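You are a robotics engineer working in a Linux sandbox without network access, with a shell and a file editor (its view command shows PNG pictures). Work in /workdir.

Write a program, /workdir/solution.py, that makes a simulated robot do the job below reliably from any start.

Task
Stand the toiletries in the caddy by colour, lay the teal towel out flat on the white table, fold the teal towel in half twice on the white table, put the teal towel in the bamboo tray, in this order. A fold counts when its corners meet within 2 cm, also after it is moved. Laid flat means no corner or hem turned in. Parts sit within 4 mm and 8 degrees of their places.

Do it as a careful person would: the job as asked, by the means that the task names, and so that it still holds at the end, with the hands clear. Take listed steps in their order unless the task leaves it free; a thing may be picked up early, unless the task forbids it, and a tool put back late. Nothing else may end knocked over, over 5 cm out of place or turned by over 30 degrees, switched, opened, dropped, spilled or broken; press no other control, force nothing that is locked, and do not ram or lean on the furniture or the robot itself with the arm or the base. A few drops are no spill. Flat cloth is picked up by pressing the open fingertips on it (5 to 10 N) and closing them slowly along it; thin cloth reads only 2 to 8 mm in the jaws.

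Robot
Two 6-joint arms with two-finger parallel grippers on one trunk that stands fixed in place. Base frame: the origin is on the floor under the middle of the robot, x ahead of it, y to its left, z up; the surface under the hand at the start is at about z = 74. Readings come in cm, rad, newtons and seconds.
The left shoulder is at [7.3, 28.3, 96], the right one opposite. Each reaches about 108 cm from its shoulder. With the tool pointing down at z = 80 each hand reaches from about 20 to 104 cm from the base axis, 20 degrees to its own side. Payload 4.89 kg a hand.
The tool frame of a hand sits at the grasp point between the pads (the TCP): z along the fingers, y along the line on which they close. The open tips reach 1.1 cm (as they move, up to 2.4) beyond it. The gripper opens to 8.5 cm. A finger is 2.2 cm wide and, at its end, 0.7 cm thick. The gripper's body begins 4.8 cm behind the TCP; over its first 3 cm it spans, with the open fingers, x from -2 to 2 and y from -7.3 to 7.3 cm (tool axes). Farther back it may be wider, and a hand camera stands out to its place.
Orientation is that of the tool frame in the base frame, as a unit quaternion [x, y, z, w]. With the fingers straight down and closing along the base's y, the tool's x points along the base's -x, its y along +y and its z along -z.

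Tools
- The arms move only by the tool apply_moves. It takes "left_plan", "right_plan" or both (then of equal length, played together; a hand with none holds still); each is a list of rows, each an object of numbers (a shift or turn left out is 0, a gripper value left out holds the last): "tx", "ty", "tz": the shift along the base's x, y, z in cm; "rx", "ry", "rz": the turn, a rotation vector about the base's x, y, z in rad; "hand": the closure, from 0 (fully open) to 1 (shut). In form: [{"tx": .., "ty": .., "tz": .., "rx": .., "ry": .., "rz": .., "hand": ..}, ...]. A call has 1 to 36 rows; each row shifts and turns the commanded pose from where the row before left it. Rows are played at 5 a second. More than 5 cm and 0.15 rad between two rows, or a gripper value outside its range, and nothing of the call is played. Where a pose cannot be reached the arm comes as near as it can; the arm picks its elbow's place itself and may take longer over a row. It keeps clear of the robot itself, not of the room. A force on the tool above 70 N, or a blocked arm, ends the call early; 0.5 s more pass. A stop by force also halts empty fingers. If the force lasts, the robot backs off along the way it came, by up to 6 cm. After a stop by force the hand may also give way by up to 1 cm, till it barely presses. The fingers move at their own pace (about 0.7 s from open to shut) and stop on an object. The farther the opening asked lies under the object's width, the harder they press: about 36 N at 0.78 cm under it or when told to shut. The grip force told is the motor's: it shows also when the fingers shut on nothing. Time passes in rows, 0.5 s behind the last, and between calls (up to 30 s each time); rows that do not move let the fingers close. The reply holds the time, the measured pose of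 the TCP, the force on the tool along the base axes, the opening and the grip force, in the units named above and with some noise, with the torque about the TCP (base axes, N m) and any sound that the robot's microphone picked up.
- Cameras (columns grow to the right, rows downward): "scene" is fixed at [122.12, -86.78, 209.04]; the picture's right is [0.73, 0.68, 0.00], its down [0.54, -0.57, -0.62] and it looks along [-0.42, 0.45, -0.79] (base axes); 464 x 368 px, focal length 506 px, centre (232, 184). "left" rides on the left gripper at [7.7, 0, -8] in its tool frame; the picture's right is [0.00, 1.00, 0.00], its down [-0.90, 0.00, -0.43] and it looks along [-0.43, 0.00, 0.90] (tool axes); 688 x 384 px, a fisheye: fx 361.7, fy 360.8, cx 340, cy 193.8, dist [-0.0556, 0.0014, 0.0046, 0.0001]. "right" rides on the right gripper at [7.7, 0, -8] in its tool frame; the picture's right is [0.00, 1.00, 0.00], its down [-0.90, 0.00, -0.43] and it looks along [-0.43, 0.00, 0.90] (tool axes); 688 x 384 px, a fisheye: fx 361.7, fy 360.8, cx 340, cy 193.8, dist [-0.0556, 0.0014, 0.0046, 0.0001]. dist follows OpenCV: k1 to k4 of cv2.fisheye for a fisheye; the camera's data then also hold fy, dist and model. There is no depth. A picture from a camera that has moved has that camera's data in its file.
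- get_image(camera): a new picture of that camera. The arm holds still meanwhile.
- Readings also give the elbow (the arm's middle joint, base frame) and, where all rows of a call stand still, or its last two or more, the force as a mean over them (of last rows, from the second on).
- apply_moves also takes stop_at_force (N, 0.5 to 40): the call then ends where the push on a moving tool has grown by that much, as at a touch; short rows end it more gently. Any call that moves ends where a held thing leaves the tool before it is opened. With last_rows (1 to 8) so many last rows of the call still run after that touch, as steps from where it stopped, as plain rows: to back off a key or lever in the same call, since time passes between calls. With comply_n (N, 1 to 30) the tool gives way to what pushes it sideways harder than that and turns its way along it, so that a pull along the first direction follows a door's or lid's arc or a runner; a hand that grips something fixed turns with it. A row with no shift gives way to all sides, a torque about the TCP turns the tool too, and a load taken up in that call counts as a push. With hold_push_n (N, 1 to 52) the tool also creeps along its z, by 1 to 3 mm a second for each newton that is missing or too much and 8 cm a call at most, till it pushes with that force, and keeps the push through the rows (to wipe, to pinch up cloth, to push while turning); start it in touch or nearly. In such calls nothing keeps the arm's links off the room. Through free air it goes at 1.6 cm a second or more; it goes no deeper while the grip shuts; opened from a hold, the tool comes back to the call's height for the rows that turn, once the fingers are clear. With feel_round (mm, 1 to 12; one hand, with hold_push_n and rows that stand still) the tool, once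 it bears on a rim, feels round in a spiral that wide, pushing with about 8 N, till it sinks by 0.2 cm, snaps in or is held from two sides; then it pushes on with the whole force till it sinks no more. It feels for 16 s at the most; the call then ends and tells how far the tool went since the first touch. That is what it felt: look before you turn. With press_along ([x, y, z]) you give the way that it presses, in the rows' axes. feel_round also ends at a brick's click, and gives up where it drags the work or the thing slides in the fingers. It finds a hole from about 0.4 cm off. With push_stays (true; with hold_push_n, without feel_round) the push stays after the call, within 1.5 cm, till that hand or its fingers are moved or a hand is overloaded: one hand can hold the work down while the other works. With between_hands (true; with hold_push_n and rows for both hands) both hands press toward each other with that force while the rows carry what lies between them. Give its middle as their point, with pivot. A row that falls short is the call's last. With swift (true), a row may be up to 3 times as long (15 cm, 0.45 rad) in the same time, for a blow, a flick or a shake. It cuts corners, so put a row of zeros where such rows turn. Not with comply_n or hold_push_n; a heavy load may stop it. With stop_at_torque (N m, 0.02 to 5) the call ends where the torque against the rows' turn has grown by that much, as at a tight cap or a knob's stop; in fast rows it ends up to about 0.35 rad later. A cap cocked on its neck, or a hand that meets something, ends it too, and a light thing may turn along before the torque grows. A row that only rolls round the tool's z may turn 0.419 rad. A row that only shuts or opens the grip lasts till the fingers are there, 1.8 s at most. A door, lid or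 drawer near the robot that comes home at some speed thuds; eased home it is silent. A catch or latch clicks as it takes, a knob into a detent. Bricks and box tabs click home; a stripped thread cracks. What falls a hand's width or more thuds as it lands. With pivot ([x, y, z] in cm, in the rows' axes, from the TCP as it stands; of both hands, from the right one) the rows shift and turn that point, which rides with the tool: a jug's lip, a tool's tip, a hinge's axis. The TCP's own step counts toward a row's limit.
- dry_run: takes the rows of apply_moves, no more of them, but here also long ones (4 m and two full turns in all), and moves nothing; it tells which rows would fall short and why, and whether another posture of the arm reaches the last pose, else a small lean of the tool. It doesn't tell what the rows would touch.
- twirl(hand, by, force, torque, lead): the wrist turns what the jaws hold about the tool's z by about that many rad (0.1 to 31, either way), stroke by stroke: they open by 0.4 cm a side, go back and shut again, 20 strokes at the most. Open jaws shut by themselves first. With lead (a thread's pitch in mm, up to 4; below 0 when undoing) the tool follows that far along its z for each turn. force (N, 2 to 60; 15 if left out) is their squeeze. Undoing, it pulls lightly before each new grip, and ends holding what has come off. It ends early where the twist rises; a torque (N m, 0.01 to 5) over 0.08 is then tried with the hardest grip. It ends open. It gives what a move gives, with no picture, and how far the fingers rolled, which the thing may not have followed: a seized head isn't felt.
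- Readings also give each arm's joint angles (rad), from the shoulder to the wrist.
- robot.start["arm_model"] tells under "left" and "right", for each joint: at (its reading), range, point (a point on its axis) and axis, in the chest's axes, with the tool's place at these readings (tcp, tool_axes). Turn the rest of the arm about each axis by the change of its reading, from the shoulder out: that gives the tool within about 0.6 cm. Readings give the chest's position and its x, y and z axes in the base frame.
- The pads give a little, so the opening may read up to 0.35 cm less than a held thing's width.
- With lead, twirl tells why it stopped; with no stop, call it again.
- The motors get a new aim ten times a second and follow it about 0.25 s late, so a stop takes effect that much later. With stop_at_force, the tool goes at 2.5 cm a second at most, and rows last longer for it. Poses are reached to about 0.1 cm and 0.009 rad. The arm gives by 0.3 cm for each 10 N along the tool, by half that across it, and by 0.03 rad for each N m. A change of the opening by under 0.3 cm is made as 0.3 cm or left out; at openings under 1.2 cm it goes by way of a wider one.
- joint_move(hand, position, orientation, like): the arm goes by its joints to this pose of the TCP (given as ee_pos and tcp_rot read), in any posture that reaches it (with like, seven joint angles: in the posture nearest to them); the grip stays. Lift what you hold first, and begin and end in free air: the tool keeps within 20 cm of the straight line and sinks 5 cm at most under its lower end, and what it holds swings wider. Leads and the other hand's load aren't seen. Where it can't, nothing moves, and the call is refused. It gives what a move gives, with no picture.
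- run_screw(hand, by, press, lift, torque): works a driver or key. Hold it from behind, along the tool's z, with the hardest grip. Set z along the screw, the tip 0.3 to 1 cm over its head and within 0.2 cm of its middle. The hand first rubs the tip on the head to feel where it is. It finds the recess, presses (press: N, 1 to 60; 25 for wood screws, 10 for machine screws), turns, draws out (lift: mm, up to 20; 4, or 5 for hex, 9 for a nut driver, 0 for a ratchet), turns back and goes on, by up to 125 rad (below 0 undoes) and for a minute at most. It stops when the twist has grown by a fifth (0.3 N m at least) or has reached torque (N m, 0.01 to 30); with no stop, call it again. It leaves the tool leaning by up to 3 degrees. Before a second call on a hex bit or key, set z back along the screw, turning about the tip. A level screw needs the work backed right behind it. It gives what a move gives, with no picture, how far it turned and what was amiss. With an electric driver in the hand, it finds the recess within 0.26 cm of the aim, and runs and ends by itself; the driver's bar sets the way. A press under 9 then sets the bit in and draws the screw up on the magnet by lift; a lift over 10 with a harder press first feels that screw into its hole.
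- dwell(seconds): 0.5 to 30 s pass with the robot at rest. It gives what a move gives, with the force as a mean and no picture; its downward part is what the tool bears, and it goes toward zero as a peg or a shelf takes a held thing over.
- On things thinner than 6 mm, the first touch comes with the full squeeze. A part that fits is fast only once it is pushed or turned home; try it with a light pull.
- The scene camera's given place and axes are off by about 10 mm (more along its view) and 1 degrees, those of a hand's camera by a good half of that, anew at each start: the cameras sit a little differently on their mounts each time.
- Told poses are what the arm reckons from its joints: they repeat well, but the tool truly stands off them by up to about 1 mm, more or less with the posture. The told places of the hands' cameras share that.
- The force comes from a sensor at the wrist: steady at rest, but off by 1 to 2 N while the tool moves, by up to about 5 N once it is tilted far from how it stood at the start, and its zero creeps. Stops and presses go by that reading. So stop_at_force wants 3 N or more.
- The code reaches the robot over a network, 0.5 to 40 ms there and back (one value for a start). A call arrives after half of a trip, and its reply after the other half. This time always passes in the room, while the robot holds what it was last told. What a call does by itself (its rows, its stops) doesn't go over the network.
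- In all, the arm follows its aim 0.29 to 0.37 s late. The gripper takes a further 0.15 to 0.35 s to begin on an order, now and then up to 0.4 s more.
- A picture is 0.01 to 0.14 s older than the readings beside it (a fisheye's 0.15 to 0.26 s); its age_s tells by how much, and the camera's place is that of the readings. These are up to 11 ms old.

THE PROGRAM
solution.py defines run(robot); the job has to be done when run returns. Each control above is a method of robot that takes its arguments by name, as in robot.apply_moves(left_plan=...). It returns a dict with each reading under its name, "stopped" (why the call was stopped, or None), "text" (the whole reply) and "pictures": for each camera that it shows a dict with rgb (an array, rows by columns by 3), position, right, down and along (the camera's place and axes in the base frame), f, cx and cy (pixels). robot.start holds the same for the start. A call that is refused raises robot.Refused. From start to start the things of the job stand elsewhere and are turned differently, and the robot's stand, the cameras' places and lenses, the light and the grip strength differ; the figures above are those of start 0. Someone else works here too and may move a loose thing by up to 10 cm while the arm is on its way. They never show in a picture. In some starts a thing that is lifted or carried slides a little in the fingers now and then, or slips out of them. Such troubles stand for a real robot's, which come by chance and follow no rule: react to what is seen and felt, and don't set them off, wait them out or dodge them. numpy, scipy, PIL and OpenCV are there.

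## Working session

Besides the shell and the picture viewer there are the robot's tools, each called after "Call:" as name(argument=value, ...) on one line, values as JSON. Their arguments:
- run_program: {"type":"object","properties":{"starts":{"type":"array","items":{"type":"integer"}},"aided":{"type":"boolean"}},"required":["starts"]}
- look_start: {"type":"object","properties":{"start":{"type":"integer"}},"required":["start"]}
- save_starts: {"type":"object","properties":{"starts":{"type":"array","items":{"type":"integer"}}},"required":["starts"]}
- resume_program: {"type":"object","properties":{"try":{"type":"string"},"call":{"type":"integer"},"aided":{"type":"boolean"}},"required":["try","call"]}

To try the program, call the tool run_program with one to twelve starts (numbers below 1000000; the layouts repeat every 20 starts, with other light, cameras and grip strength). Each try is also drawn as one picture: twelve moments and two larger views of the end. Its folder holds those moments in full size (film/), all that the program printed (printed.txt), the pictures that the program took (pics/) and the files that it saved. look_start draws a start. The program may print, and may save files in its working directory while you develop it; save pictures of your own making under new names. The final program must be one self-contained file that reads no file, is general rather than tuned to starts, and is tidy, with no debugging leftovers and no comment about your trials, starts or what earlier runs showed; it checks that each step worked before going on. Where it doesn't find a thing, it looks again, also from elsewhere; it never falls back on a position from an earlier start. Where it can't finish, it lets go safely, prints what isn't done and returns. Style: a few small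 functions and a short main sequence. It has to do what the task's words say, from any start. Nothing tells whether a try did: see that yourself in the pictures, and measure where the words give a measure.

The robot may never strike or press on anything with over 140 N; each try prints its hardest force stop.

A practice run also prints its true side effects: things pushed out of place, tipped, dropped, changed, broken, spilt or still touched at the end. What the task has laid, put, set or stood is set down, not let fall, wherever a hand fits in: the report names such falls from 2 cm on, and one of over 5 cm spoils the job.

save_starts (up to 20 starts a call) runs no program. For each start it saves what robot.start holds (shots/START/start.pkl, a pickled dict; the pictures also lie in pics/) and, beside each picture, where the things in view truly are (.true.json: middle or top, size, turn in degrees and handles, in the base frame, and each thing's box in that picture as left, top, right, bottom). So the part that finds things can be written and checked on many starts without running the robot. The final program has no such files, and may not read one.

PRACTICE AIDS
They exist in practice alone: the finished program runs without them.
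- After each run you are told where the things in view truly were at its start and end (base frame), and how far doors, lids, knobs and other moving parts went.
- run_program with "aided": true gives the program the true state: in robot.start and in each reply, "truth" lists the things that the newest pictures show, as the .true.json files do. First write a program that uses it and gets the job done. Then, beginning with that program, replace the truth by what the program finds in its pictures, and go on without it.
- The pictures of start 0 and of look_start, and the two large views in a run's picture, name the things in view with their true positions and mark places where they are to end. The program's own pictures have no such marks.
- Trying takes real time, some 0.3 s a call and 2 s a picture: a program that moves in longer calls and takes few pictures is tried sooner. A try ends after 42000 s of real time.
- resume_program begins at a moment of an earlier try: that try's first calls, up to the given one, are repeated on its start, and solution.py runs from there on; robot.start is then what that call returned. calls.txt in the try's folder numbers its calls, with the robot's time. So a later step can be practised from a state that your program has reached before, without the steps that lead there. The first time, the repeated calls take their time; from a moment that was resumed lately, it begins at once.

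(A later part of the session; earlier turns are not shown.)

```bash
cd /workdir; cat src/e_items.py
```

```text
# ---------------------------------------------------------------- getting to know the room

ASIDE = {LEFT: posed([48, 34], 114), RIGHT: posed([48, -42], 114)}
GRIP_HEIGHT = 4.2    # the fingertips, above a toiletry's foot
SQUEEZE = -0.6       # the least reckoned clearance with which the fingers still feel their way down


def survey(arms):
    """Find the table and what is on it, and learn how the hand cameras truly sit."""
    room = arms.room
    views = [View(arms.robot.start["pictures"][hand]) for hand in BOTH]
    for x, y, pitch in ((46, 23, 0.6), (58, 24, 0.3), (50, 16, 0.0), (42, 20, 0.3)):
        arms.move({hand: [posed([x, y * SIDE[hand]], 108, 0, pitch)] for hand in BOTH})
        views += [arms.look(hand) for hand in BOTH]
        find_table(room, views)
        find_vase(room, views)
        room.tray, room.caddy = find_tray(room, views), find_caddy(room, views[::2])
        if len(views) > 4 and room.tray is not None and room.caddy is not None:
            break
    else:
        raise Trouble("the tray or the caddy is not to be seen")
    calibrate(arms, RIGHT, ((45, 1.2, 0, 0), (30, 1.6, 0, 6), (32, 0, 0.44, -5), (35, -1.6, 0.7, 0)))
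    arms.travel({RIGHT: ASIDE[RIGHT]})
    views = views[::2] + calibrate(arms, LEFT, ((38, 0, 0.44, 0), (25, 2.0, 0.44, 7), (25, 0, 0.2, -7),
                                                (25, -0.8, 0, 7), (25, -2.0, 0.44, -7)))
    for view in views:
        view.remount(arms.mount[LEFT])
    for name in SIZES:
        remember(room, name, max((find_item(room, view, name) for view in views), key=lambda found: found[1])[0])
    cells = grid(room.low, room.high, 2.0)
    room.posts["towel"] = lifted(lifted(cells[evidence(views, "teal", lifted(cells, TABLE_Z + 1)) > 0], 1), TABLE_Z - 2)


def calibrate(arms, hand, stands):
    """Look at the caddy from these distances, yaws, pitches and offsets, and fit the camera's mount."""
    room = arms.room
    if hand == RIGHT:
        arms.travel({LEFT: posed([66, 28], 112)})
    for _ in range(3):
        views = [arms.inspect(hand, on_caddy(room.caddy, [0, 0]) + aside * lifted(unit(yaw + np.pi / 2), 0),
                              distance, yaw, pitch) for distance, yaw, pitch, aside in stands]
        frame = find_caddy(room, views[-2:])
        frame, mount, counts = fit_caddy(views, room.caddy if frame is None else frame, np.zeros(6), (20, 10, 4, 2))
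        log("cal", hand, mount[:3], np.degrees(mount[3:]), counts, caddy_error(frame))  #D
        if max(counts) > 90:
            set_caddy(room, frame)
        if sorted(counts)[1] > 90:
            arms.mount[hand] = mount
            return views
    raise Trouble(f"the {hand} camera does not get a good look at the caddy")


def set_caddy(room, frame):
    room.caddy = frame
    room.posts["caddy"] = box_posts(frame, CADDY_SIZE, CADDY_TOP, 1.8)
    for name, item in room.items.items():
        if item.seated:
            remember(room, name, seat(room, name))


def remember(room, name, item):
    room.items.pop(name, None) if item is None else room.items.update({name: item})
    room.posts[name] = np.zeros((0, 4)) if item is None else item.posts()


def seat(room, name):
    """The toiletry as it stands in its own place in the caddy."""
    item = Item(name, on_caddy(room.caddy, [PLACES[name], 0], CADDY_FLOOR),
                Rotation.from_euler("z", room.caddy[2]).as_matrix())
    item.seated = True
    return item


def track_caddy(arms, view):
    """Correct the caddy's place by this view, or look for it anew. Returns whether it was where expected."""
    room = arms.room
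    frame, _, (count,) = fit_caddy([view], room.caddy, reaches=(6, 3, 2))
    log("   caddy", count, caddy_error(frame))  #D
    if count >= 40:
        set_caddy(room, frame)
        return True
    for yaw in (0, 1.2, -1.2):
        view = arms.inspect(LEFT, on_caddy(room.caddy, [0, 0]), 40, yaw, 0.2, floor=CRUISE_Z + 3)
        frame = find_caddy(room, [view])
        if frame is not None:
            frame, _, (count,) = fit_caddy([view], frame)
            if count >= 50:
                there = norm(frame - room.caddy) < 0.5
                set_caddy(room, frame)
                return there
    raise Trouble("the caddy is not to be seen")


def locate(arms, name):
    """Find a toiletry on the table and fix its place from two sides: where it was last seen, else anywhere."""
    room = arms.room
    spots = [[x, y] for y in (0.8, 0.55, 0.25) for x in (0.25, 0.7)] * TABLE_SIZE + room.low
    stands = [(lifted(spot, TABLE_Z), 42, 0) for spot in spots]
    if name in room.items:
        stands = [(room.items[name].middle(), distance, yaw) for distance, yaw in ((23, 0.7), (38, -0.5))] + stands
    for point, distance, yaw in stands:
        views = [arms.inspect(LEFT, point, distance, yaw, -0.1)]
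        item = find_item(room, views[0], name)[0]
        for turn in (-1.5, 1.5, -0.7):
            if item is None:
                break
            views.append(arms.inspect(LEFT, item.middle(), 22, yaw + turn, -0.1))
            again = find_item(room, views[-1], name)[0]
            for guess in (again, item) if again else (item,):
                both, score = fit_item(views[-2:], guess, (6, 4, 2))
                log("   both", round(score, 2), both.stands(), item_error(both))  #D
                if score > 0.42 and (both.stands() or again and not (item.stands() or again.stands())):
                    remember(room, name, both if both.stands() or name == SOAP else right_way_round(views[-2:], both))
                    return room.items[name]
            item = again or item
    raise Trouble(f"the {name} toiletry is not to be seen")


# ---------------------------------------------------------------- standing the toiletries in the caddy

def way_down(arms, item, poses, widths):
    """For each pose that grips this item, the clearance on the way down to it with these openings."""
    but = (item.name, "caddy") if item.seated else (item.name,)
    return np.array([min(arms.room.clearance(LEFT, [raised(pose, up) for up in (0, 3, 7, 13)], width, but).min(), 1.6)
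                     for pose, width in zip(poses, np.broadcast_to(widths, len(poses)))])


def upright_grips(item, pitch):
    """Poses that grip a standing item at this pitch, and the width that each holds."""
    step = np.pi / 2 if item.name == SOAP else np.pi / 12
    yaws = np.arange(-np.pi, np.pi, step) + heading(item.axes[:, 0]) % step * (item.name == SOAP)
    across = np.abs(np.sin(yaws - heading(item.axes[:, 0]))) > 0.7
    return posed(item.foot[:2], item.foot[2] + GRIP_HEIGHT, yaws, pitch), np.where(across, item.size[0], item.size[1])


def plan_grip(arms, item, pitches=(0, 0.2, 0.4, -0.2, 0.6, -0.4)):
    """The best way to take a standing item and put it in its place: clearance, both poses and the width held."""
    best, goal = None, seat(arms.room, item.name)
    for pitch in pitches:
        (takes, widths), (puts, put_widths) = upright_grips(item, pitch), upright_grips(goal, pitch)
        take_gaps, put_gaps = way_down(arms, item, takes, widths + 2.2), way_down(arms, goal, puts, put_widths + 1.0)
        gaps = np.minimum.outer(take_gaps, put_gaps) - 9 * np.not_equal.outer(widths, put_widths)
        turns = np.abs(np.subtract.outer(takes[:, 3], puts[:, 3])) + np.abs(takes[:, 3:4]) + np.abs(puts[:, 3])
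        scores = gaps + 0.2 * np.add.outer(take_gaps, put_gaps) - 0.8 * abs(pitch) - 0.04 * turns - 0.1 * put_widths
        i, j = np.unravel_index(scores.argmax(), scores.shape)
        if best is None or scores[i, j] > best[0]:
            best = scores[i, j], gaps[i, j], takes[i], puts[j], widths[i]
    return best[1:]


def holds(arms, width):
    return abs(arms.width(LEFT) - width + 0.1) < 0.45


def let_go(arms, width):
    """Open a little, so that the item can right itself between the fingers, and rise."""
    arms.grip([LEFT], [width + 0.3] * 3 + [width + 1.0])
    arms.move({LEFT: [at_height(arms.pose[LEFT], max(CRUISE_Z, arms.pose[LEFT][2]))]}, step=2.0)


def take(arms, item, pose, width):
    """Grip the item, if a last look finds it still in its place. Returns whether it is held."""
    opening = min(width + 2.2, OPEN)
    arms.travel({LEFT: raised(pose, 9)}, width=opening)
    seen, score = fit_item([arms.look(LEFT)], item, (8, 4, 2))
    log("   over", round(score, 2), item_error(seen))  #D
    if score < 0.12 or norm(seen.middle() - item.middle()) > 0.7:
        return False
    if not arms.move({LEFT: [pose]}, step=1.5, stop_at_force=5):
        arms.grip([LEFT], np.linspace(width + 1.4, width - 0.8, 6))
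        log("   grip", arms.width(LEFT), width)  #D
        if holds(arms, width):
            return True
    let_go(arms, opening - 1.0)
    return False


def set_down(arms, pose, width):
    """Set the held item on the table by this pose, or else where the hand is, feeling for the table."""
    if holds(arms, width):
        with contextlib.suppress(Trouble):
            arms.travel({LEFT: raised(pose, 3)}, step=2.5)
    if holds(arms, width):
        arms.move({LEFT: [at_height(arms.pose[LEFT], min(pose[2], arms.pose[LEFT][2]) - 1)]}, step=0.2, stop_at_force=4)
    let_go(arms, width)


def rim_contact(arms):
    """Press the held item lightly on what stops it, and tell from the torque where on its foot that is."""
    loads = []
    for by in (-0.13, 0.55):
        arms.move({LEFT: [raised(arms.pose[LEFT], by)]})
        arms.reply = arms.robot.dwell(seconds=0.5)
        loads.append(np.r_[arms.force(LEFT), arms.reply["left_ft_torque"]])
    force, torque = np.split(loads[0] - loads[1], 2)
    foot = TIP * tool_axes(arms.pose[LEFT])[:, 2] - GRIP_HEIGHT * UP
    log("      load", force, torque)  #D
    return np.cross(UP, 100 * torque - np.cross(foot, force))[:2] / max(force[2], 1) * (force[2] > 1)


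def ease_in(arms, name, pose, width):
    """Lower the item into its hole; where it meets the rim, lift it and shift away from there."""
    rim = pose[2] + CADDY_TOP - CADDY_FLOOR
    pose, last = raised(pose, -0.5), np.zeros(2)
    for _ in range(14):
        arms.move({LEFT: [at_height(pose, arms.pose[LEFT][2])]})
        arms.move({LEFT: [pose]}, step=0.15, stop_at_force=4)
        log("   down", round(arms.pose[LEFT][2] - rim, 2), truth_offset(name))  #D
        if not holds(arms, width):
            return False
        if arms.pose[LEFT][2] < rim - 1.0:
            arms.grip([LEFT], [width - 0.8] * 3, hold_push_n=4, press_along=[0, 0, -1])
            return True
        contact = turned(rim_contact(arms), -arms.room.caddy[2]) / SIZES[name][:2]
        away = -contact / (norm(contact) + 1e-6)
        log("      away", away, contact)  #D
        pose[:2] += turned(away * (0.17 if away @ last > 0.7 else 0.1), arms.room.caddy[2])
        last = away
    arms.move({LEFT: [at_height(arms.pose[LEFT], CRUISE_Z)]}, step=2.0)
    return False


def square_up(arms, soap, width):
    """Close once on the two faces of the soap that are not this far apart: that sets it true to the hand."""
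    poses, widths = map(np.concatenate, zip(*(upright_grips(soap, pitch) for pitch in (0, 0.3, -0.3))))
    gaps = way_down(arms, soap, poses, widths + 2.2) - 9 * (widths == width)
    k = np.argmax(gaps - np.abs(poses[:, 3:5]) @ [0.04, 0.8])
    if gaps[k] > 0.3 and take(arms, soap, poses[k], widths[k]):
        let_go(arms, widths[k])


def line_up(arms, name, put, width):
    """Bring the held item down to just over its hole, looking at the caddy twice. Returns the pose that seats it."""
    room, yaw = arms.room, put[3] - arms.room.caddy[2]
    arms.travel({LEFT: at_height(put, CRUISE_Z)}, step=2.2)
    for above in (5.0, 1.3):
        if not (holds(arms, width) and track_caddy(arms, arms.look(LEFT))):
            raise Trouble("the toiletry has slipped or the caddy has moved")
        put = np.r_[seat(room, name).at([0, 0, GRIP_HEIGHT]), put[3] + wrap(room.caddy[2] + yaw - put[3]), put[4:]]
        arms.move({LEFT: [at_height(put, arms.pose[LEFT][2])]}, step=2.2)
        arms.move({LEFT: [at_height(put, CADDY_TOP + GRIP_HEIGHT + above)]}, step=1.0, stop_at_force=5)
    return put


def stow(arms, item):
    """Take a standing item to its place in the caddy, or else put it back. Returns whether it went home."""
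    gap, pose, put, width = plan_grip(arms, item)
    log(item.name, item_error(item), "gap", round(gap, 2), pose, put, width)  #D
    if gap < SQUEEZE:
        raise Trouble(f"there is no room to take the {item.name} toiletry")
    if item.name == SOAP:
        square_up(arms, item, width)
    if not take(arms, item, pose, width):
        return False
    with contextlib.suppress(Trouble):
        if ease_in(arms, item.name, line_up(arms, item.name, put, width), width):
            let_go(arms, width)
            return True
    set_down(arms, pose, width)
    return False


def plan_righting(arms, item, width, lean, sense):
    """Clearance and poses to take a lying item by a grip that leans toward its top and to set it on a free spot.

    From a good lean it is swung upright; else it is laid there so that it can be taken that way next.
    """
    room, point, upright = arms.room, item.at([0, 0, GRIP_HEIGHT - 0.8]), lean > 0.3
    pose = posed(point[:2], max(TABLE_Z + 0.5 + 0.8 * abs(lean), point[2] - 0.6),
                 heading(sense * item.axes[:, 2]), sense * lean)
    spots = grid([35, -10], [80, 40], 5).reshape(-1, 2)
    z, pitch = (TABLE_Z + GRIP_HEIGHT - 0.8, sense * (lean - np.pi / 2)) if upright else pose[[2, 4]]
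    puts = posed(spots[np.argsort(-room.free_gap(spots))[:16], None], z, np.arange(-3, 3.1, 0.5), pitch).reshape(-1, 6)
    then = raised(puts, 7) if upright else posed(puts[:, :2], z + 0.7, puts[:, 3], sense * 0.8)
    gaps = np.min([room.clearance(LEFT, poses, width + 1, [item.name]) for poses in (puts, raised(puts, 14), then)], 0)
    k = np.argmax(np.minimum(gaps, 3) + 0.3 * np.minimum(room.free_gap(puts[:, :2]), 10)
                  - 0.05 * norm(puts[:, :2] - [55, 15]) - 0.1 * abs(puts[:, 3] - pose[3]))
    return min(way_down(arms, item, [pose], width + 2.2)[0], gaps[k]), upright, pose, puts[k]


def stand_up(arms, item):
    """Set a lying item on its foot, or at least move it to where that can be done."""
    width = item.size[1 if abs(item.axes[2, 0]) > 0.7 else 0]
    plans = [plan_righting(arms, item, width, lean, sense) for lean in (0.8, 0.6, 0.4, 0, -0.3, -0.6) for sense in (1, -1)]
    gap, upright, pose, put = max(plans, key=lambda plan: min(plan[0], 1.2) + 0.8 * plan[1])
    log(item.name, "lies", item_error(item), "gap", round(gap, 2), pose, put)  #D
    if gap < SQUEEZE:
        raise Trouble(f"there is no room to take the {item.name} toiletry")
    if take(arms, item, pose, width):
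        set_down(arms, put, width)
        remember(arms.room, item.name, Item(item.name, lifted(put[:2], TABLE_Z), np.eye(3)))


def is_seated(arms, name):
    """Whether the item's colour shows where it would stand in the caddy, from one side or the other."""
    for turn in (np.pi / 2, -np.pi / 2, np.pi / 2):
        view = arms.inspect(LEFT, seat(arms.room, name).middle(), 24, wrap(arms.room.caddy[2] + turn), 0.0)
        if track_caddy(arms, view):
            item = seat(arms.room, name)
            facing = item.size[0] / 2 * unit(heading(view.position - item.foot))
            body = item.foot + np.linspace([[0, 0, 0.6], [*facing, 3.2]], [[0, 0, 3], [*facing, 0.68 * item.size[2]]], 9)
            seen = fit_item([view], item, (4, 2))[0]
            log("   seated", evidence([view], name, body).T.ravel().round(1), seen.foot - item.foot, truth_offset(name))  #D
            if (evidence([view], name, body) > 0.3).sum() >= 4 and norm(seen.foot - item.foot) < 0.6:
                return True
    return False


def stand_toiletries(arms):
    """Put each toiletry in its place, those that are easy to get at first, and try again where it fails."""
    room, tries = arms.room, dict.fromkeys(SIZES, 0)

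    def ease(name):
        item = room.items.get(name)
        return (min(plan_grip(arms, item)[0], 1.0) if item and item.stands() else 0) - 0.3 * tries[name]

    while left := [name for name in SIZES if name not in room.items or not room.items[name].seated]:
        name = max(left, key=ease)
        tries[name] += 1
        if tries[name] > 12:
            raise Trouble(f"the {name} toiletry would not go into the caddy")
        try:
            item = locate(arms, name)
            if not item.stands():
                stand_up(arms, item)
            elif stow(arms, item):
                remember(room, name, seat(room, name))
        except Trouble as trouble:
            log("TROUBLE", trouble)  #D
            tries[name] += 3
            if is_seated(arms, name):
                remember(room, name, seat(room, name))
        if name in room.items and room.items[name].seated and not is_seated(arms, name):
            remember(room, name, None)
    room.posts.pop("towel", None)
```

```bash
cd /workdir; cat src/f_towel.py src/g_cloth.py src/h_fold.py
```

```text
# ---------------------------------------------------------------- seeing the towel

TOWEL = np.array([27.5, 41.0])
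THICKNESS = 0.55
CELL = 0.2
WATCHING = {LEFT: posed([52, 17], 114, 0, 0.35), RIGHT: posed([66, -17], 112, 0, 0.2)}


def table_view(arms, camera, view=None):
    """A picture in which all that the other arm and the tall things cover counts as not seen."""
    view = view or arms.look(camera)
    posts = np.vstack(list(arms.room.posts.values()))
    posts = posts[posts[:, 3] > TABLE_Z + 3]
    balls = [np.c_[posts[:, :2], TABLE_Z + share * (posts[:, 3] - TABLE_Z - posts[:, 2] / 2), posts[:, 2] * 1.2]
             for share in (0.4, 0.6, 0.8, 1)]
    balls += [part[0] + [0, 0, 0, 1.5] for hand in BOTH
              for part in arm_shape(hand, arms.pose[hand], OPEN)[hand == camera:2]]
    for *middle, radius in np.vstack(balls):
        if (middle - view.position) @ view.axes[2] > 0:
            size = 1.1 * view.picture["f"] * radius / norm(middle - view.position)
            cv2.circle(view.clear, view.project(middle).astype(int).tolist(), int(size) + 1, 0, -1)
    return view


class Cloth:
    """The towel as it shows from above: the cells that it covers, its outline (anticlockwise) and its corners."""

    def __init__(self, room, views, z):
        self.origin, self.z = room.low - 5, z
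        points = lifted(grid(self.origin, room.high + 5, CELL), z)
        votes = weights = best = 0
        for view in views:
            rays = view.position - points
            sight = view.sample(view.clear, points) * rays[..., 2] / norm(rays)
            weight = sight ** 6 / norm(rays) ** 2
            votes, weights = votes + weight * view.sample(view.colour("teal"), points), weights + weight
            best = np.maximum(best, sight)
        covered = ndimage.gaussian_filter(votes / (weights + 1e-12), 1) > 0.5
        covered = cv2.morphologyEx(covered.astype(np.uint8), cv2.MORPH_OPEN, np.ones((3, 3)))
        lines = cv2.findContours(covered, cv2.RETR_EXTERNAL, cv2.CHAIN_APPROX_NONE)[0]
        line = max(lines, key=cv2.contourArea, default=np.zeros((1, 1, 2), np.int32))
        self.area = cv2.contourArea(line) * CELL ** 2
        self.mask = cv2.drawContours(0 * covered, [line], 0, 1, -1)
        self.sight = ndimage.minimum_filter(best, 9)[line[:, 0, 1], line[:, 0, 0]]
        self.outline = ndimage.gaussian_filter1d(self.origin + CELL * line[:, 0, ::-1], 1, axis=0, mode="wrap")
        self.middle = self.origin + CELL * np.argwhere(self.mask).mean(0)
        back, ahead = (np.roll(self.outline, steps, 0) - self.outline for steps in (14, -14))
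        self.angles = (heading(back) - heading(ahead)) % (2 * np.pi)
        self.inward = unit(heading(ahead) + self.angles / 2)
        self.corners = np.nonzero((self.angles == ndimage.minimum_filter1d(self.angles, 25, mode="wrap"))
                                  & (self.angles < 2.4))[0]

    def between(self, first, last):
        """The outline from one of its points on to another."""
        return np.roll(self.outline, -first, 0)[:(last - first) % len(self.outline) + 1]

    def bulge(self, first, last):
        """How far the outline strays from the straight line between two of its points."""
        part = self.between(first, last) - self.outline[first]
        return np.abs(turned(part, -heading(part[-1]))[:, 1]).max()

    def rectangle(self):
        """The four corners, if the outline has just four straight sides that meet squarely; else None."""
        four = np.sort(sorted(self.corners, key=lambda k: self.angles[k])[:4])
        if len(four) < 4 or max(self.bulge(a, b) for a, b in zip(four, np.roll(four, -1))) > 1.3:
            return None
        corners = self.outline[four] - 0.25 * self.inward[four]
        directions = heading(np.roll(corners, -1, 0) - corners)
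        square = np.abs(wrap(directions - np.roll(directions, 1) - np.pi / 2)).max() < 0.16
        return corners if square and np.abs(self.angles[four] - np.pi / 2).max() < 0.45 else None

    def box(self, toward):
        """The towel's corners, or else those of the least box round it: the two that lie this way first, anticlockwise."""
        corners = self.rectangle()
        if corners is None:
            corners = cv2.boxPoints(cv2.minAreaRect(self.outline.astype(np.float32))).astype(float)
        corners = corners[np.argsort(heading(corners - self.middle))]
        return np.roll(corners, -np.argmax(np.sin(heading(np.roll(corners, -1, 0) - corners) - toward)), 0)

    def drift(self, view, xy):
        """How far the cloth round xy lies from where it was seen, and the area that does not match even so."""
        first = np.round((xy - self.origin) / CELL).astype(int)
        points = self.origin + CELL * (first + grid([-60, -60], [61, 61], 1))
        seen = evidence([view], "teal", lifted(points, self.z)).astype(np.float32)
        known = np.pad(self.mask, 68)[first[0]:first[0] + 137, first[1]:first[1] + 137]
        fits = cv2.matchTemplate(2 * known.astype(np.float32) - 1, seen, cv2.TM_CCORR)
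        shifts = -CELL * grid([-8, -8], [9, 9], 1)
        misses = (np.abs(seen).sum() - fits) / 2 * CELL ** 2 + 0.8 * norm(shifts)
        return shifts.reshape(-1, 2)[misses.argmin()], misses.min()


def see_towel(arms):
    """Look the table over from above, till the whole outline of the towel has been seen steeply."""
    room = arms.room
    arms.travel(WATCHING)
    arms.grip(BOTH, [OPEN])
    views = [table_view(arms, hand) for hand in BOTH]
    spots = list(room.low + TABLE_SIZE * [[0.25, 0.25], [0.25, 0.7], [0.7, 0.25], [0.7, 0.7]])
    for _ in range(7):
        cloth = Cloth(room, views, TABLE_Z + 1)
        log("   cloth", len(views), round(cloth.area), round(cloth.sight.min(), 2))  #D
        if cloth.area > 100 and cloth.sight.min() > 0.75:
            break
        spot = cloth.outline[cloth.sight.argmin()] if cloth.area > 100 or not spots else spots.pop(0)
        hand = LEFT if spot[1] > 0 else RIGHT
        views.append(table_view(arms, hand, arms.inspect(hand, lifted(spot, TABLE_Z), 42 + len(views), 0, 0.3)))
    if cloth.area < 100:
        raise Trouble("the towel is not to be seen")
    layers = min(TOWEL.prod() / cloth.area, 4)
    return Cloth(room, views, room.ground(cloth.middle) + 0.1 + layers * THICKNESS / 2)


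def sides(corners):
    return norm(np.roll(corners, -1, 0) - corners)


# ---------------------------------------------------------------- holding cloth

PINCH = 4.6          # the opening with which the fingertips are set on the cloth
LOW = TABLE_Z + 0.9  # fingertips that hold cloth just off the table
HOVER = TABLE_Z + 9
ARMS_APART = 0.5
SCOOP_ROLL = 0.35


def way_gaps(arms, hand, ways, width):
    """The least clearance along each of many ways."""
    return arms.room.clearance(hand, ways.reshape(-1, 6), width).reshape(ways.shape[:2]).min(1)


def variants(xy, heights, yaw, rolls=0.0):
    """Ways that take the fingertips through these places, with the hand turned by half turns and leaning."""
    return np.array([posed(xy, heights, flipped, pitch, rolls * np.cos(flipped - yaw))
                     for flipped in wrap(yaw, np.pi) + np.array([0, np.pi, -np.pi]) for pitch in (0, 0.15, -0.15, 0.3, -0.3)])


def assign(arms, grips, width, choices=BOTH):
    """All clear ways to give each grip, an array of ways to choose from, a hand and one of them; best first."""
    found = []
    for hands in itertools.permutations(choices, len(grips)):
        short = []
        for hand, ways in zip(hands, grips):
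            gaps = np.minimum(way_gaps(arms, hand, ways, width), 2.0)
            costs = 4 * np.abs(ways[:, 0, 4]) + 0.15 * np.abs(ways[:, :, 3]).max(1)
            costs += 0.004 * norm(ways[:, :, :2] - [20, 42 * SIDE[hand]]).max(1)
            short.append([(gaps[k], costs[k], ways[k]) for k in np.argsort(costs) if gaps[k] > 0.3])
        for choice in itertools.product(*short):
            gaps, costs, ways = zip(*choice)
            ways = dict(zip(hands, ways))
            gap = min(*gaps, arms_gap(*(ways.get(hand, ASIDE[hand]) for hand in BOTH), width).min() - ARMS_APART)
            found += [(sum(costs) - gap, ways)] if gap > 0.3 else []
    return [ways for _, ways in sorted(found, key=lambda entry: entry[0])]


def touch(arms, cloth, poses, opening):
    """Set the open fingertips on the cloth, if it still lies as it was seen. Returns whether it did."""
    arms.travel({hand: at_height(poses[hand], HOVER) if hand in poses else ASIDE[hand] for hand in BOTH},
                floor=HOVER + 3, width=opening)
    drifts = [cloth.drift(table_view(arms, hand), pose[:2]) for hand, pose in poses.items()]
    log("   drift", [(d[0].round(1).tolist(), round(d[1])) for d in drifts])  #D
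    if max(miss for _, miss in drifts) > (25 if cloth.area > 450 else 50):
        return False
    for (hand, pose), (shift, _) in zip(poses.items(), drifts):
        arms.move({hand: [at_height(pose + posed(shift), HOVER - 2)]})
        arms.move({hand: [at_height(pose + posed(shift), TABLE_Z + 0.4 - set_back(opening))]}, step=0.3, stop_at_force=5)
    return True


def pinch(arms, cloth, poses):
    """Press the open fingertips on the cloth and close them slowly along it. Returns whether all then hold it."""
    hands = list(poses)
    if not touch(arms, cloth, poses, PINCH):
        return False
    arms.grip(hands, [PINCH] * 3 + list(np.linspace(PINCH, 0, 10)) + [0], hold_push_n=7, press_along=[0, 0, -1])
    log("   pinch", [(hand, round(arms.pose[hand][2], 1), arms.width(hand)) for hand in hands])  #D
    if not arms.reply["stopped"]:
        arms.move({hand: [raised(arms.pose[hand], 1.5)] for hand in hands}, step=0.8)
        if holds_cloth(arms, hands):
            return True
    release(arms, hands, smooth=True)
    return False


def pinned(pin, widths, rolls):
    """For these openings and rolls, the poses that keep the upper fingertip where the rolled pose pin is."""
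    poses = posed(pin[:2], *pin[2:5], np.sign(pin[5]) * rolls)
    axes, widths = tool_axes(poses), np.asarray(widths)[..., None]
    poses[..., :3] += set_back(widths) * axes[..., 2] - np.sign(pin[5]) * widths / 2 * axes[..., 1]
    return poses


def scoop(arms, cloth, pins, depth, gap):
    """Take all layers at an edge: one fingertip pins them so deep inside it, the other closes along the table.

    Returns whether the cloth still lay as it was seen.
    """
    opening, paths = depth + 1.0, {}
    firsts = {hand: pinned(pin, opening, 0.03) for hand, pin in pins.items()}
    if not touch(arms, cloth, firsts, opening):
        return False
    widths = np.r_[opening, np.linspace(opening, gap, int(3 * (opening - gap)) + 1), gap]
    for hand, pin in pins.items():
        pin, spans = pin + (arms.pose[hand] - firsts[hand]) * [1, 1, 1, 0, 0, 0], np.maximum(widths, 1.0)
        thickness = pin[2] - arms.room.ground(pin[:2]) - 1.1 * abs(pin[4]) - 0.22
        log("   stack", thickness, arms.force(hand))  #D
        paths[hand] = pinned(raised(pin, -0.1), spans, np.clip(thickness / (spans + 0.7), 0.03, SCOOP_ROLL))
    arms.move({hand: path[:1] for hand, path in paths.items()})
    arms.play(paths, widths[1:])
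    return True


def holds_cloth(arms, hands):
    return all(0.12 < arms.width(hand) < 3 for hand in hands)


def release(arms, hands, opening=PINCH, slide=0 * UP, smooth=False):
    """Open, sliding this way, and rise. To smooth a pinched fold out, the fingertips bear on it as they part."""
    widths = list(np.linspace(1.2, opening + 0.6, int(opening) + 2))
    if smooth:
        arms.grip(hands, [0] * 4 + widths, slide, hold_push_n=3, press_along=[0, 0, -1])
    arms.grip(hands, widths[-1:] if smooth else widths, slide)
    arms.move({hand: way_out(arms.pose[hand]) for hand in hands}, step=2.0)


def way_out(pose):
    """Back along the fingers, then up, the roll undone."""
    back = np.r_[-tool_axes(pose)[:, 2], 0, 0, 0]
    return [pose + back, pose + 2 * back, pose + 3.5 * back, (pose + 3.5 * back) * [1, 1, 1, 1, 1, 0] + posed([0, 0], 5.5)]


def stretch(arms, most=2.5):
    """Draw the hands apart till the cloth between them is taut."""
    apart = posed(unit(heading(arms.pose[LEFT] - arms.pose[RIGHT])))
    span = norm((arms.pose[LEFT] - arms.pose[RIGHT])[:2])  #D
    arms.move({hand: [arms.pose[hand] + most * SIDE[hand] * apart] for hand in BOTH}, step=0.12, stop_at_force=4)
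    log("   stretch", span, norm((arms.pose[LEFT] - arms.pose[RIGHT])[:2]), (arms.force(RIGHT) - arms.force(LEFT)) @ apart[:3] / 2)  #D


# ---------------------------------------------------------------- laying the towel out

GOING = np.array([0, 1 / 3, 2 / 3, 1, 1, 1, 1, 1])   # at each pose of a way: the share of the way to its start,
DRAWN = np.array([0, 0, 0, 0, 0.1, 0.4, 0.75, 1])    # and that of drawing the cloth out from there


def free_stretches(room, hang, breadth, extras, within=np.inf):
    """Rows of start, direction, length and merit, for drawing hanging cloth out by one of extras more than it hangs.

    It then lies within this distance of the spot where the hands have the most room.
    """
    roomy = (room.low + room.high) / 2 * [0.5, 1] + [25, -1]
    starts = grid(room.low + 3, room.high, 2.5).reshape(-1, 2)
    starts = starts[(room.free_gap(starts) > 4) & (starts[:, 0] < 85) & (np.abs(starts[:, 1]) < 40)]
    angles, found = np.arange(-np.pi, np.pi, np.pi / 12), []
    for extra in extras:
        swept = grid([-1, -0.5], [hang + extra + 4.1, 0.51], np.array([(hang + extra + 5) / 10, 1 / 8]))
        swept = np.array([turned(swept.reshape(-1, 2) * [1, breadth], angle) for angle in angles])
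        gaps = room.free_gap(starts[:, None, None] + swept).min(2)
        away = norm(starts[:, None] + (extra + hang / 2) * unit(angles) - roomy)
        i, j = np.nonzero((gaps > 1) & (away < within))
        merit = np.minimum(gaps[i, j], 4) + 0.1 * extra - 0.08 * away[i, j]
        found.append(np.c_[starts[i], angles[j], np.full(len(i), hang + extra), merit])
    return np.vstack(found)


def drawing_ways(poses, options, heights, rolls):
    """Ways, by option and hand, that lift the cloth, bring it over the start, turning as one, and draw it out.

    The fingertips go through these heights, and trail by these rolls.
    """
    here, starts, turns = poses[:, :2].mean(0), options[:, None, :2], GOING * options[:, 5:]
    pulls = options[:, 3:4] * unit(options[:, 2])
    middles = here + GOING[:, None] * (starts - here) + DRAWN[:, None] * pulls[:, None]
    ways = [posed(middles + norm(pose[:2] - here) * unit(heading(pose[:2] - here) + turns), heights, pose[3] + turns,
                  pose[4], rolls * np.sin(pose[3] + options[:, 5:] - options[:, 2:3])) for pose in poses]
    return np.stack(ways, 1)


def plan_drawing(arms, poses, options, facing, period, rolls, heights):
    """The ways for the best of these stretches that the hands can follow from their poses, or None.

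    Without turning, the hands would have to draw toward facing, give or take period.
    """
    room, hands = arms.room, list(poses)
    leaning = 0.6 * (GOING - DRAWN) * (not np.any(rolls))
    turns = wrap(options[:, 2] - facing, period)
    options = np.c_[options, turns][np.argsort(0.5 * np.abs(turns) - options[:, 4])][:4000]
    best = -np.inf, None
    for first in range(0, len(options), 100):
        ways = drawing_ways(np.array(list(poses.values())), options[first:first + 100], heights, rolls)
        under = np.linspace(ways[:, 0, 1:3, :2], ways[:, -1, 1:3, :2], 5, axis=1).reshape(len(ways), 10, 2)
        clear = room.post_gap(lifted(lifted(under, TABLE_Z + 7), 3)) > 1
        for k, hand in enumerate(hands):
            leans = np.array([ways[:, k] + posed([0, 0], pitch=sense * leaning) for sense in (0, 1, -1)])
            gaps = np.minimum(way_gaps(arms, hand, np.concatenate(leans), 1).reshape(3, -1), [[2], [1.9], [1.9]])
            ways[:, k] = leans[gaps.argmax(0), np.arange(len(ways))]
            clear &= gaps.max(0) > 1
        for way in ways[clear][:8]:
            gap = arms.clearance(dict(zip(hands, way)), 1, ASIDE)
            best = max(best, (gap - first / 500, dict(zip(hands, way))), key=lambda plan: plan[0]) if gap > 0.3 else best
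            if best[0] > 0.9 - first / 250:
                return best[1]
    return best[1]


def holds_to_try(cloth, let_go_at, tries):
    """Where to take the towel up next, best first: the corners, the length that will hang, and its breadth.

    Best is a straight edge as long as one of the towel's own, by both of its ends. Failing that, the two
    ends of a diagonal, or else a single tip: from either, the towel falls open further.
    """
    found = []
    doubt = {k: 3 * max(cloth.angles[k] - 1.75, 0) + 1.5 * max(1.3 - cloth.angles[k], 0)
             + 1.5 * (norm(let_go_at - cloth.outline[k]) < 7).any() for k in cloth.corners}
    for a, b in itertools.permutations(cloth.corners, 2):
        length, bulge = norm(cloth.outline[a] - cloth.outline[b]), cloth.bulge(a, b)
        for edge, other in (TOWEL, TOWEL[::-1]):
            if -3.5 < length - edge < 1.5 and bulge < 3 and cloth.area > 380:
                found.append((10 - doubt[a] - doubt[b] - bulge - 0.6 * abs(length - edge), (a, b), other - 3, edge))
        if a < b and length > norm(TOWEL) - 5 and tries % 4 != 3:
            found.append((4.5 - 0.5 * (doubt[a] + doubt[b]) - 0.3 * abs(length - norm(TOWEL)), (a, b), 24, length))
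    for k in cloth.corners:
        far = norm(let_go_at - cloth.outline[k]).min() if len(let_go_at) else norm(cloth.outline[k] - cloth.middle)
        found.append((0.03 * far - 1 - 0.5 * abs(cloth.angles[k] - 1.5), (k,), norm(TOWEL) - 3, 18))
    log("   holds", [(round(float(f[0]), 1), [cloth.outline[k].round(0).tolist() for k in f[1]]) for f in sorted(found, reverse=True)[:4]])  #D
    return [hold[1:] for hold in sorted(found, reverse=True)]


def plan_lay(arms, points, yaw, options, facing, period, rolls, heights):
    """The ways by plan_drawing for hands that pinch the cloth at these points, or None."""
    for ways in assign(arms, [variants(xy, (LOW, HOVER, heights[0]), yaw) for xy in points], PINCH)[:4]:
        ways = plan_drawing(arms, {hand: way[0] for hand, way in ways.items()}, options, facing, period, rolls, heights)
        log("   plan", np.round(points, 1).tolist(), ways and {h: w[[0, 3, -1]].round(1).tolist() for h, w in ways.items()}, ways and round(arms.clearance(ways, 1, ASIDE), 1))  #D
        if ways:
            return ways
    return None


def drawn_toward(ways):
    way = next(iter(ways.values()))
    return heading(way[-1] - way[3])


def draw_out(arms, ways):
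    """Lift the held cloth till it hangs still, taut between the hands, and draw it out along the ways."""
    arms.move({hand: way[:4] for hand, way in ways.items()}, step=2.5)
    if len(ways) == 2 and holds_cloth(arms, ways):
        stretch(arms)
    arms.robot.dwell(seconds=1.5)
    DEBUG(arms, "up", list(ways))  #D
    arms.move({hand: way[4:] + posed((arms.pose[hand] - way[3])[:2]) for hand, way in ways.items()}, step=1.8)
    DEBUG(arms, "down", list(ways))  #D


def spread(arms, cloth, let_go_at, tries):
    """Take the towel up and draw it out over the table once. Returns where the hands let go of it."""
    for corners, hang, breadth in holds_to_try(cloth, let_go_at, tries):
        points = [cloth.outline[k] + (1.9 + max(1.5 - cloth.angles[k], 0)) * cloth.inward[k] for k in corners]
        yaw = heading(points[1] - points[0] if len(points) == 2 else cloth.inward[corners[0]])
        facing, period = yaw - np.pi / 2 * (len(points) - 1), 2 * np.pi if breadth in TOWEL else np.pi
        heights = LOW + np.interp(GOING + DRAWN, [0, 1, 2], [12, hang + 1.5, 0])
        options = free_stretches(arms.room, hang, breadth, (10, 5, 1))
        if ways := plan_lay(arms, points, yaw, options, facing, period, 0, heights):
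            if pinch(arms, cloth, {hand: way[0] for hand, way in ways.items()}):
                draw_out(arms, ways)
                release(arms, list(ways), PINCH, lifted(0.6 * unit(drawn_toward(ways)), 0), smooth=True)
            return np.array([arms.pose[hand][:2] for hand in ways])
    raise Trouble("there is no way to take the towel up")


# ---------------------------------------------------------------- folding the towel

Q = dict(shift1=0.45, skew=0.0, pre=1.05, slant=0.0, d2=4.0, gap2=1.2, shift2=0.8, inset2=2.6, open2=3.8, d3=7.0, gap3=0.0, aside=2.5, roll3=0.0, open3=7.0, slide3=0.4, z3=1.8)  #D


def toward_robot(crease):
    """The direction of the second fold: square to the way in which the first crease lies, and toward the robot."""
    return wrap(crease + np.pi / 2, np.pi) + np.pi


def fold_once(arms, cloth):
    """Lift the flat towel by its middle and lay it down double. Returns the way in which its crease then lies."""
    corners = cloth.box(0)
    a, b, c, d = corners if sides(corners)[0] < sides(corners)[1] else np.roll(corners, 1, 0)
    ends, across = [(a + d) / 2, (b + c) / 2], heading(b + c - a - d)
    points, hang = [ends[0] + 1.8 * unit(across), ends[1] - 1.8 * unit(across)], (TOWEL[1] - PINCH) / 2 + 0.5
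    for extra, sideways, within in ((9, 0.95, 7), (5, 0.95, 8), (5, 0.6, 10), (5, 0, 25)):
        options = free_stretches(arms.room, hang, TOWEL[0], [extra], within)
        options = options[np.abs(np.sin(options[:, 2])) >= sideways]
        options[:, 4] += 3 * np.abs(np.sin(options[:, 2]))
        heights = TABLE_Z + np.r_[[hang + 3] * 4, np.minimum(hang, 2.2 + 0.75 * (1 - DRAWN[4:]) * (hang + extra))]
        rolls = Q['pre'] * GOING + (0.8 - Q['pre']) * DRAWN ** 2
        if ways := plan_lay(arms, points, across, options, across - np.pi / 2, np.pi, rolls, heights):
            break
    else:
        raise Trouble("there is no room for the first fold")
    crease = drawn_toward(ways)
    ahead, skew = crease + ways[LEFT][0, 3] - ways[LEFT][3, 3], Q['skew'] * np.sin(crease - toward_robot(crease))
    poses = {hand: way[0] + posed((skew * np.sin(heading(way[0, :2] - cloth.middle) - ahead) - Q['shift1']) * unit(ahead))
             for hand, way in ways.items()}
    for hand, way in ways.items():  #D
        way -= posed(np.outer(DRAWN, Q['slant'] * unit(toward_robot(crease))))  #D
    TRACK(1, cloth.middle, ahead, crease, extra=extra)  #D
    if pinch(arms, cloth, poses):
        draw_out(arms, ways)
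        release(arms, BOTH, 3.8)
    return crease


def fold_twice(arms, cloth, crease):
    """Take the far end of the doubled towel and lay it over on the near one."""
    a, b, c, d = cloth.box(toward_robot(crease) + np.pi)
    depth, along, over = Q['d2'], unit(heading(b - a)), unit(heading(c + d - a - b))
    shares = np.array([0, 0.03, 0.25, 0.45, 0.55, 0.75, 0.9, 1])
    lines = [(first + aside + depth * over, last + aside - (depth - Q['shift2']) * over)
             for first, last, aside in ((a, d, Q['inset2'] * along), (b, c, -Q['inset2'] * along))]
    heights = LOW + np.array([0, 2.1, 6.3, 8.7, 8.9, 5.6, 3.2, 1.5]) + 0.9 * np.minimum(shares, 1 - shares) * 2 * (4 - depth)
    for roll in (0.8, 0.65, 0.5):
        rolls = np.interp(shares, [0, 0.5, 1], [-SCOOP_ROLL, 0.1, roll])
        grips = [variants(p + np.outer(shares, q - p), heights, heading(over) + np.pi / 2, rolls) for p, q in lines]
        for ways in assign(arms, grips, 4.0)[:1]:
            TRACK(2, cloth.middle, heading(over), roll)  #D
            if scoop(arms, cloth, {hand: way[0] for hand, way in ways.items()}, depth, Q['gap2']):
                DEBUG(arms, "pinched", sorted(ways, key=lambda h: ways[h][0, :2] @ unit(crease)))  #D
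                arms.move({hand: way[1:] for hand, way in ways.items()}, step=1.6)
                DEBUG(arms, "down", sorted(ways, key=lambda h: ways[h][0, :2] @ unit(crease)))  #D
                release(arms, BOTH, Q['open2'])
            return
    raise Trouble("there is no room for the second fold")


def put_in_tray(arms, cloth, crease, over):
    """Take the folded towel by its hems, let it hang and lay it in the tray. Returns by how much that turned it."""
    room, depth, extra = arms.room, Q['d3'], 3.0
    a, b, c, d = cloth.box(crease + np.pi)
    ahead, length = heading(a + b - c - d), norm(a + b - c - d) / 2
    aside = Q['aside'] * np.sin(over - ahead)
    pin, hang = (a + b) / 2 + turned([-depth, aside], ahead), length - depth + 0.3
    options = np.array([[*room.tray[:2] + turned([0.8 - length / 2 - extra, aside], way), wrap(way), hang + extra, 0]
                        for way in (room.tray[2], room.tray[2] + np.pi)])
    heights = TRAY_FLOOR + np.r_[[hang + 5] * 4, hang + 0.5, Q['z3'] + 0.95 * (1 - DRAWN[5:]) * (hang + extra)]
    lifting = pin - np.outer([0, 0, 4, hang - 3], unit(ahead)), [LOW, LOW + 1.2, LOW + 7, heights[0]]
    for lifts in assign(arms, [variants(*lifting, ahead + np.pi / 2, SCOOP_ROLL * np.array([0.2, 1, 1, 0.6]))], OPEN, [RIGHT]):
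        lift = lifts[RIGHT]
        if ways := plan_drawing(arms, {RIGHT: lift[-1]}, options, ahead, 2 * np.pi, 0.2 + (Q['roll3'] - 0.2) * DRAWN ** 2, heights):
            TRACK(3, cloth.middle, 0, lift[0, 4])  #D
            if not scoop(arms, cloth, {RIGHT: lift[0]}, depth, Q['gap3']):
                return 0
            DEBUG(arms, "pinched", [RIGHT])  #D
            TRACK(4, cloth.middle, drawn_toward(ways) - ahead, 0)  #D
            arms.move({RIGHT: lift[1:]}, step=2.0)
            draw_out(arms, ways)
            release(arms, [RIGHT], Q['open3'], lifted(Q['slide3'] * unit(drawn_toward(ways)), 0))
            return drawn_toward(ways) - ahead
    raise Trouble("there is no way to take the towel to the tray")
```

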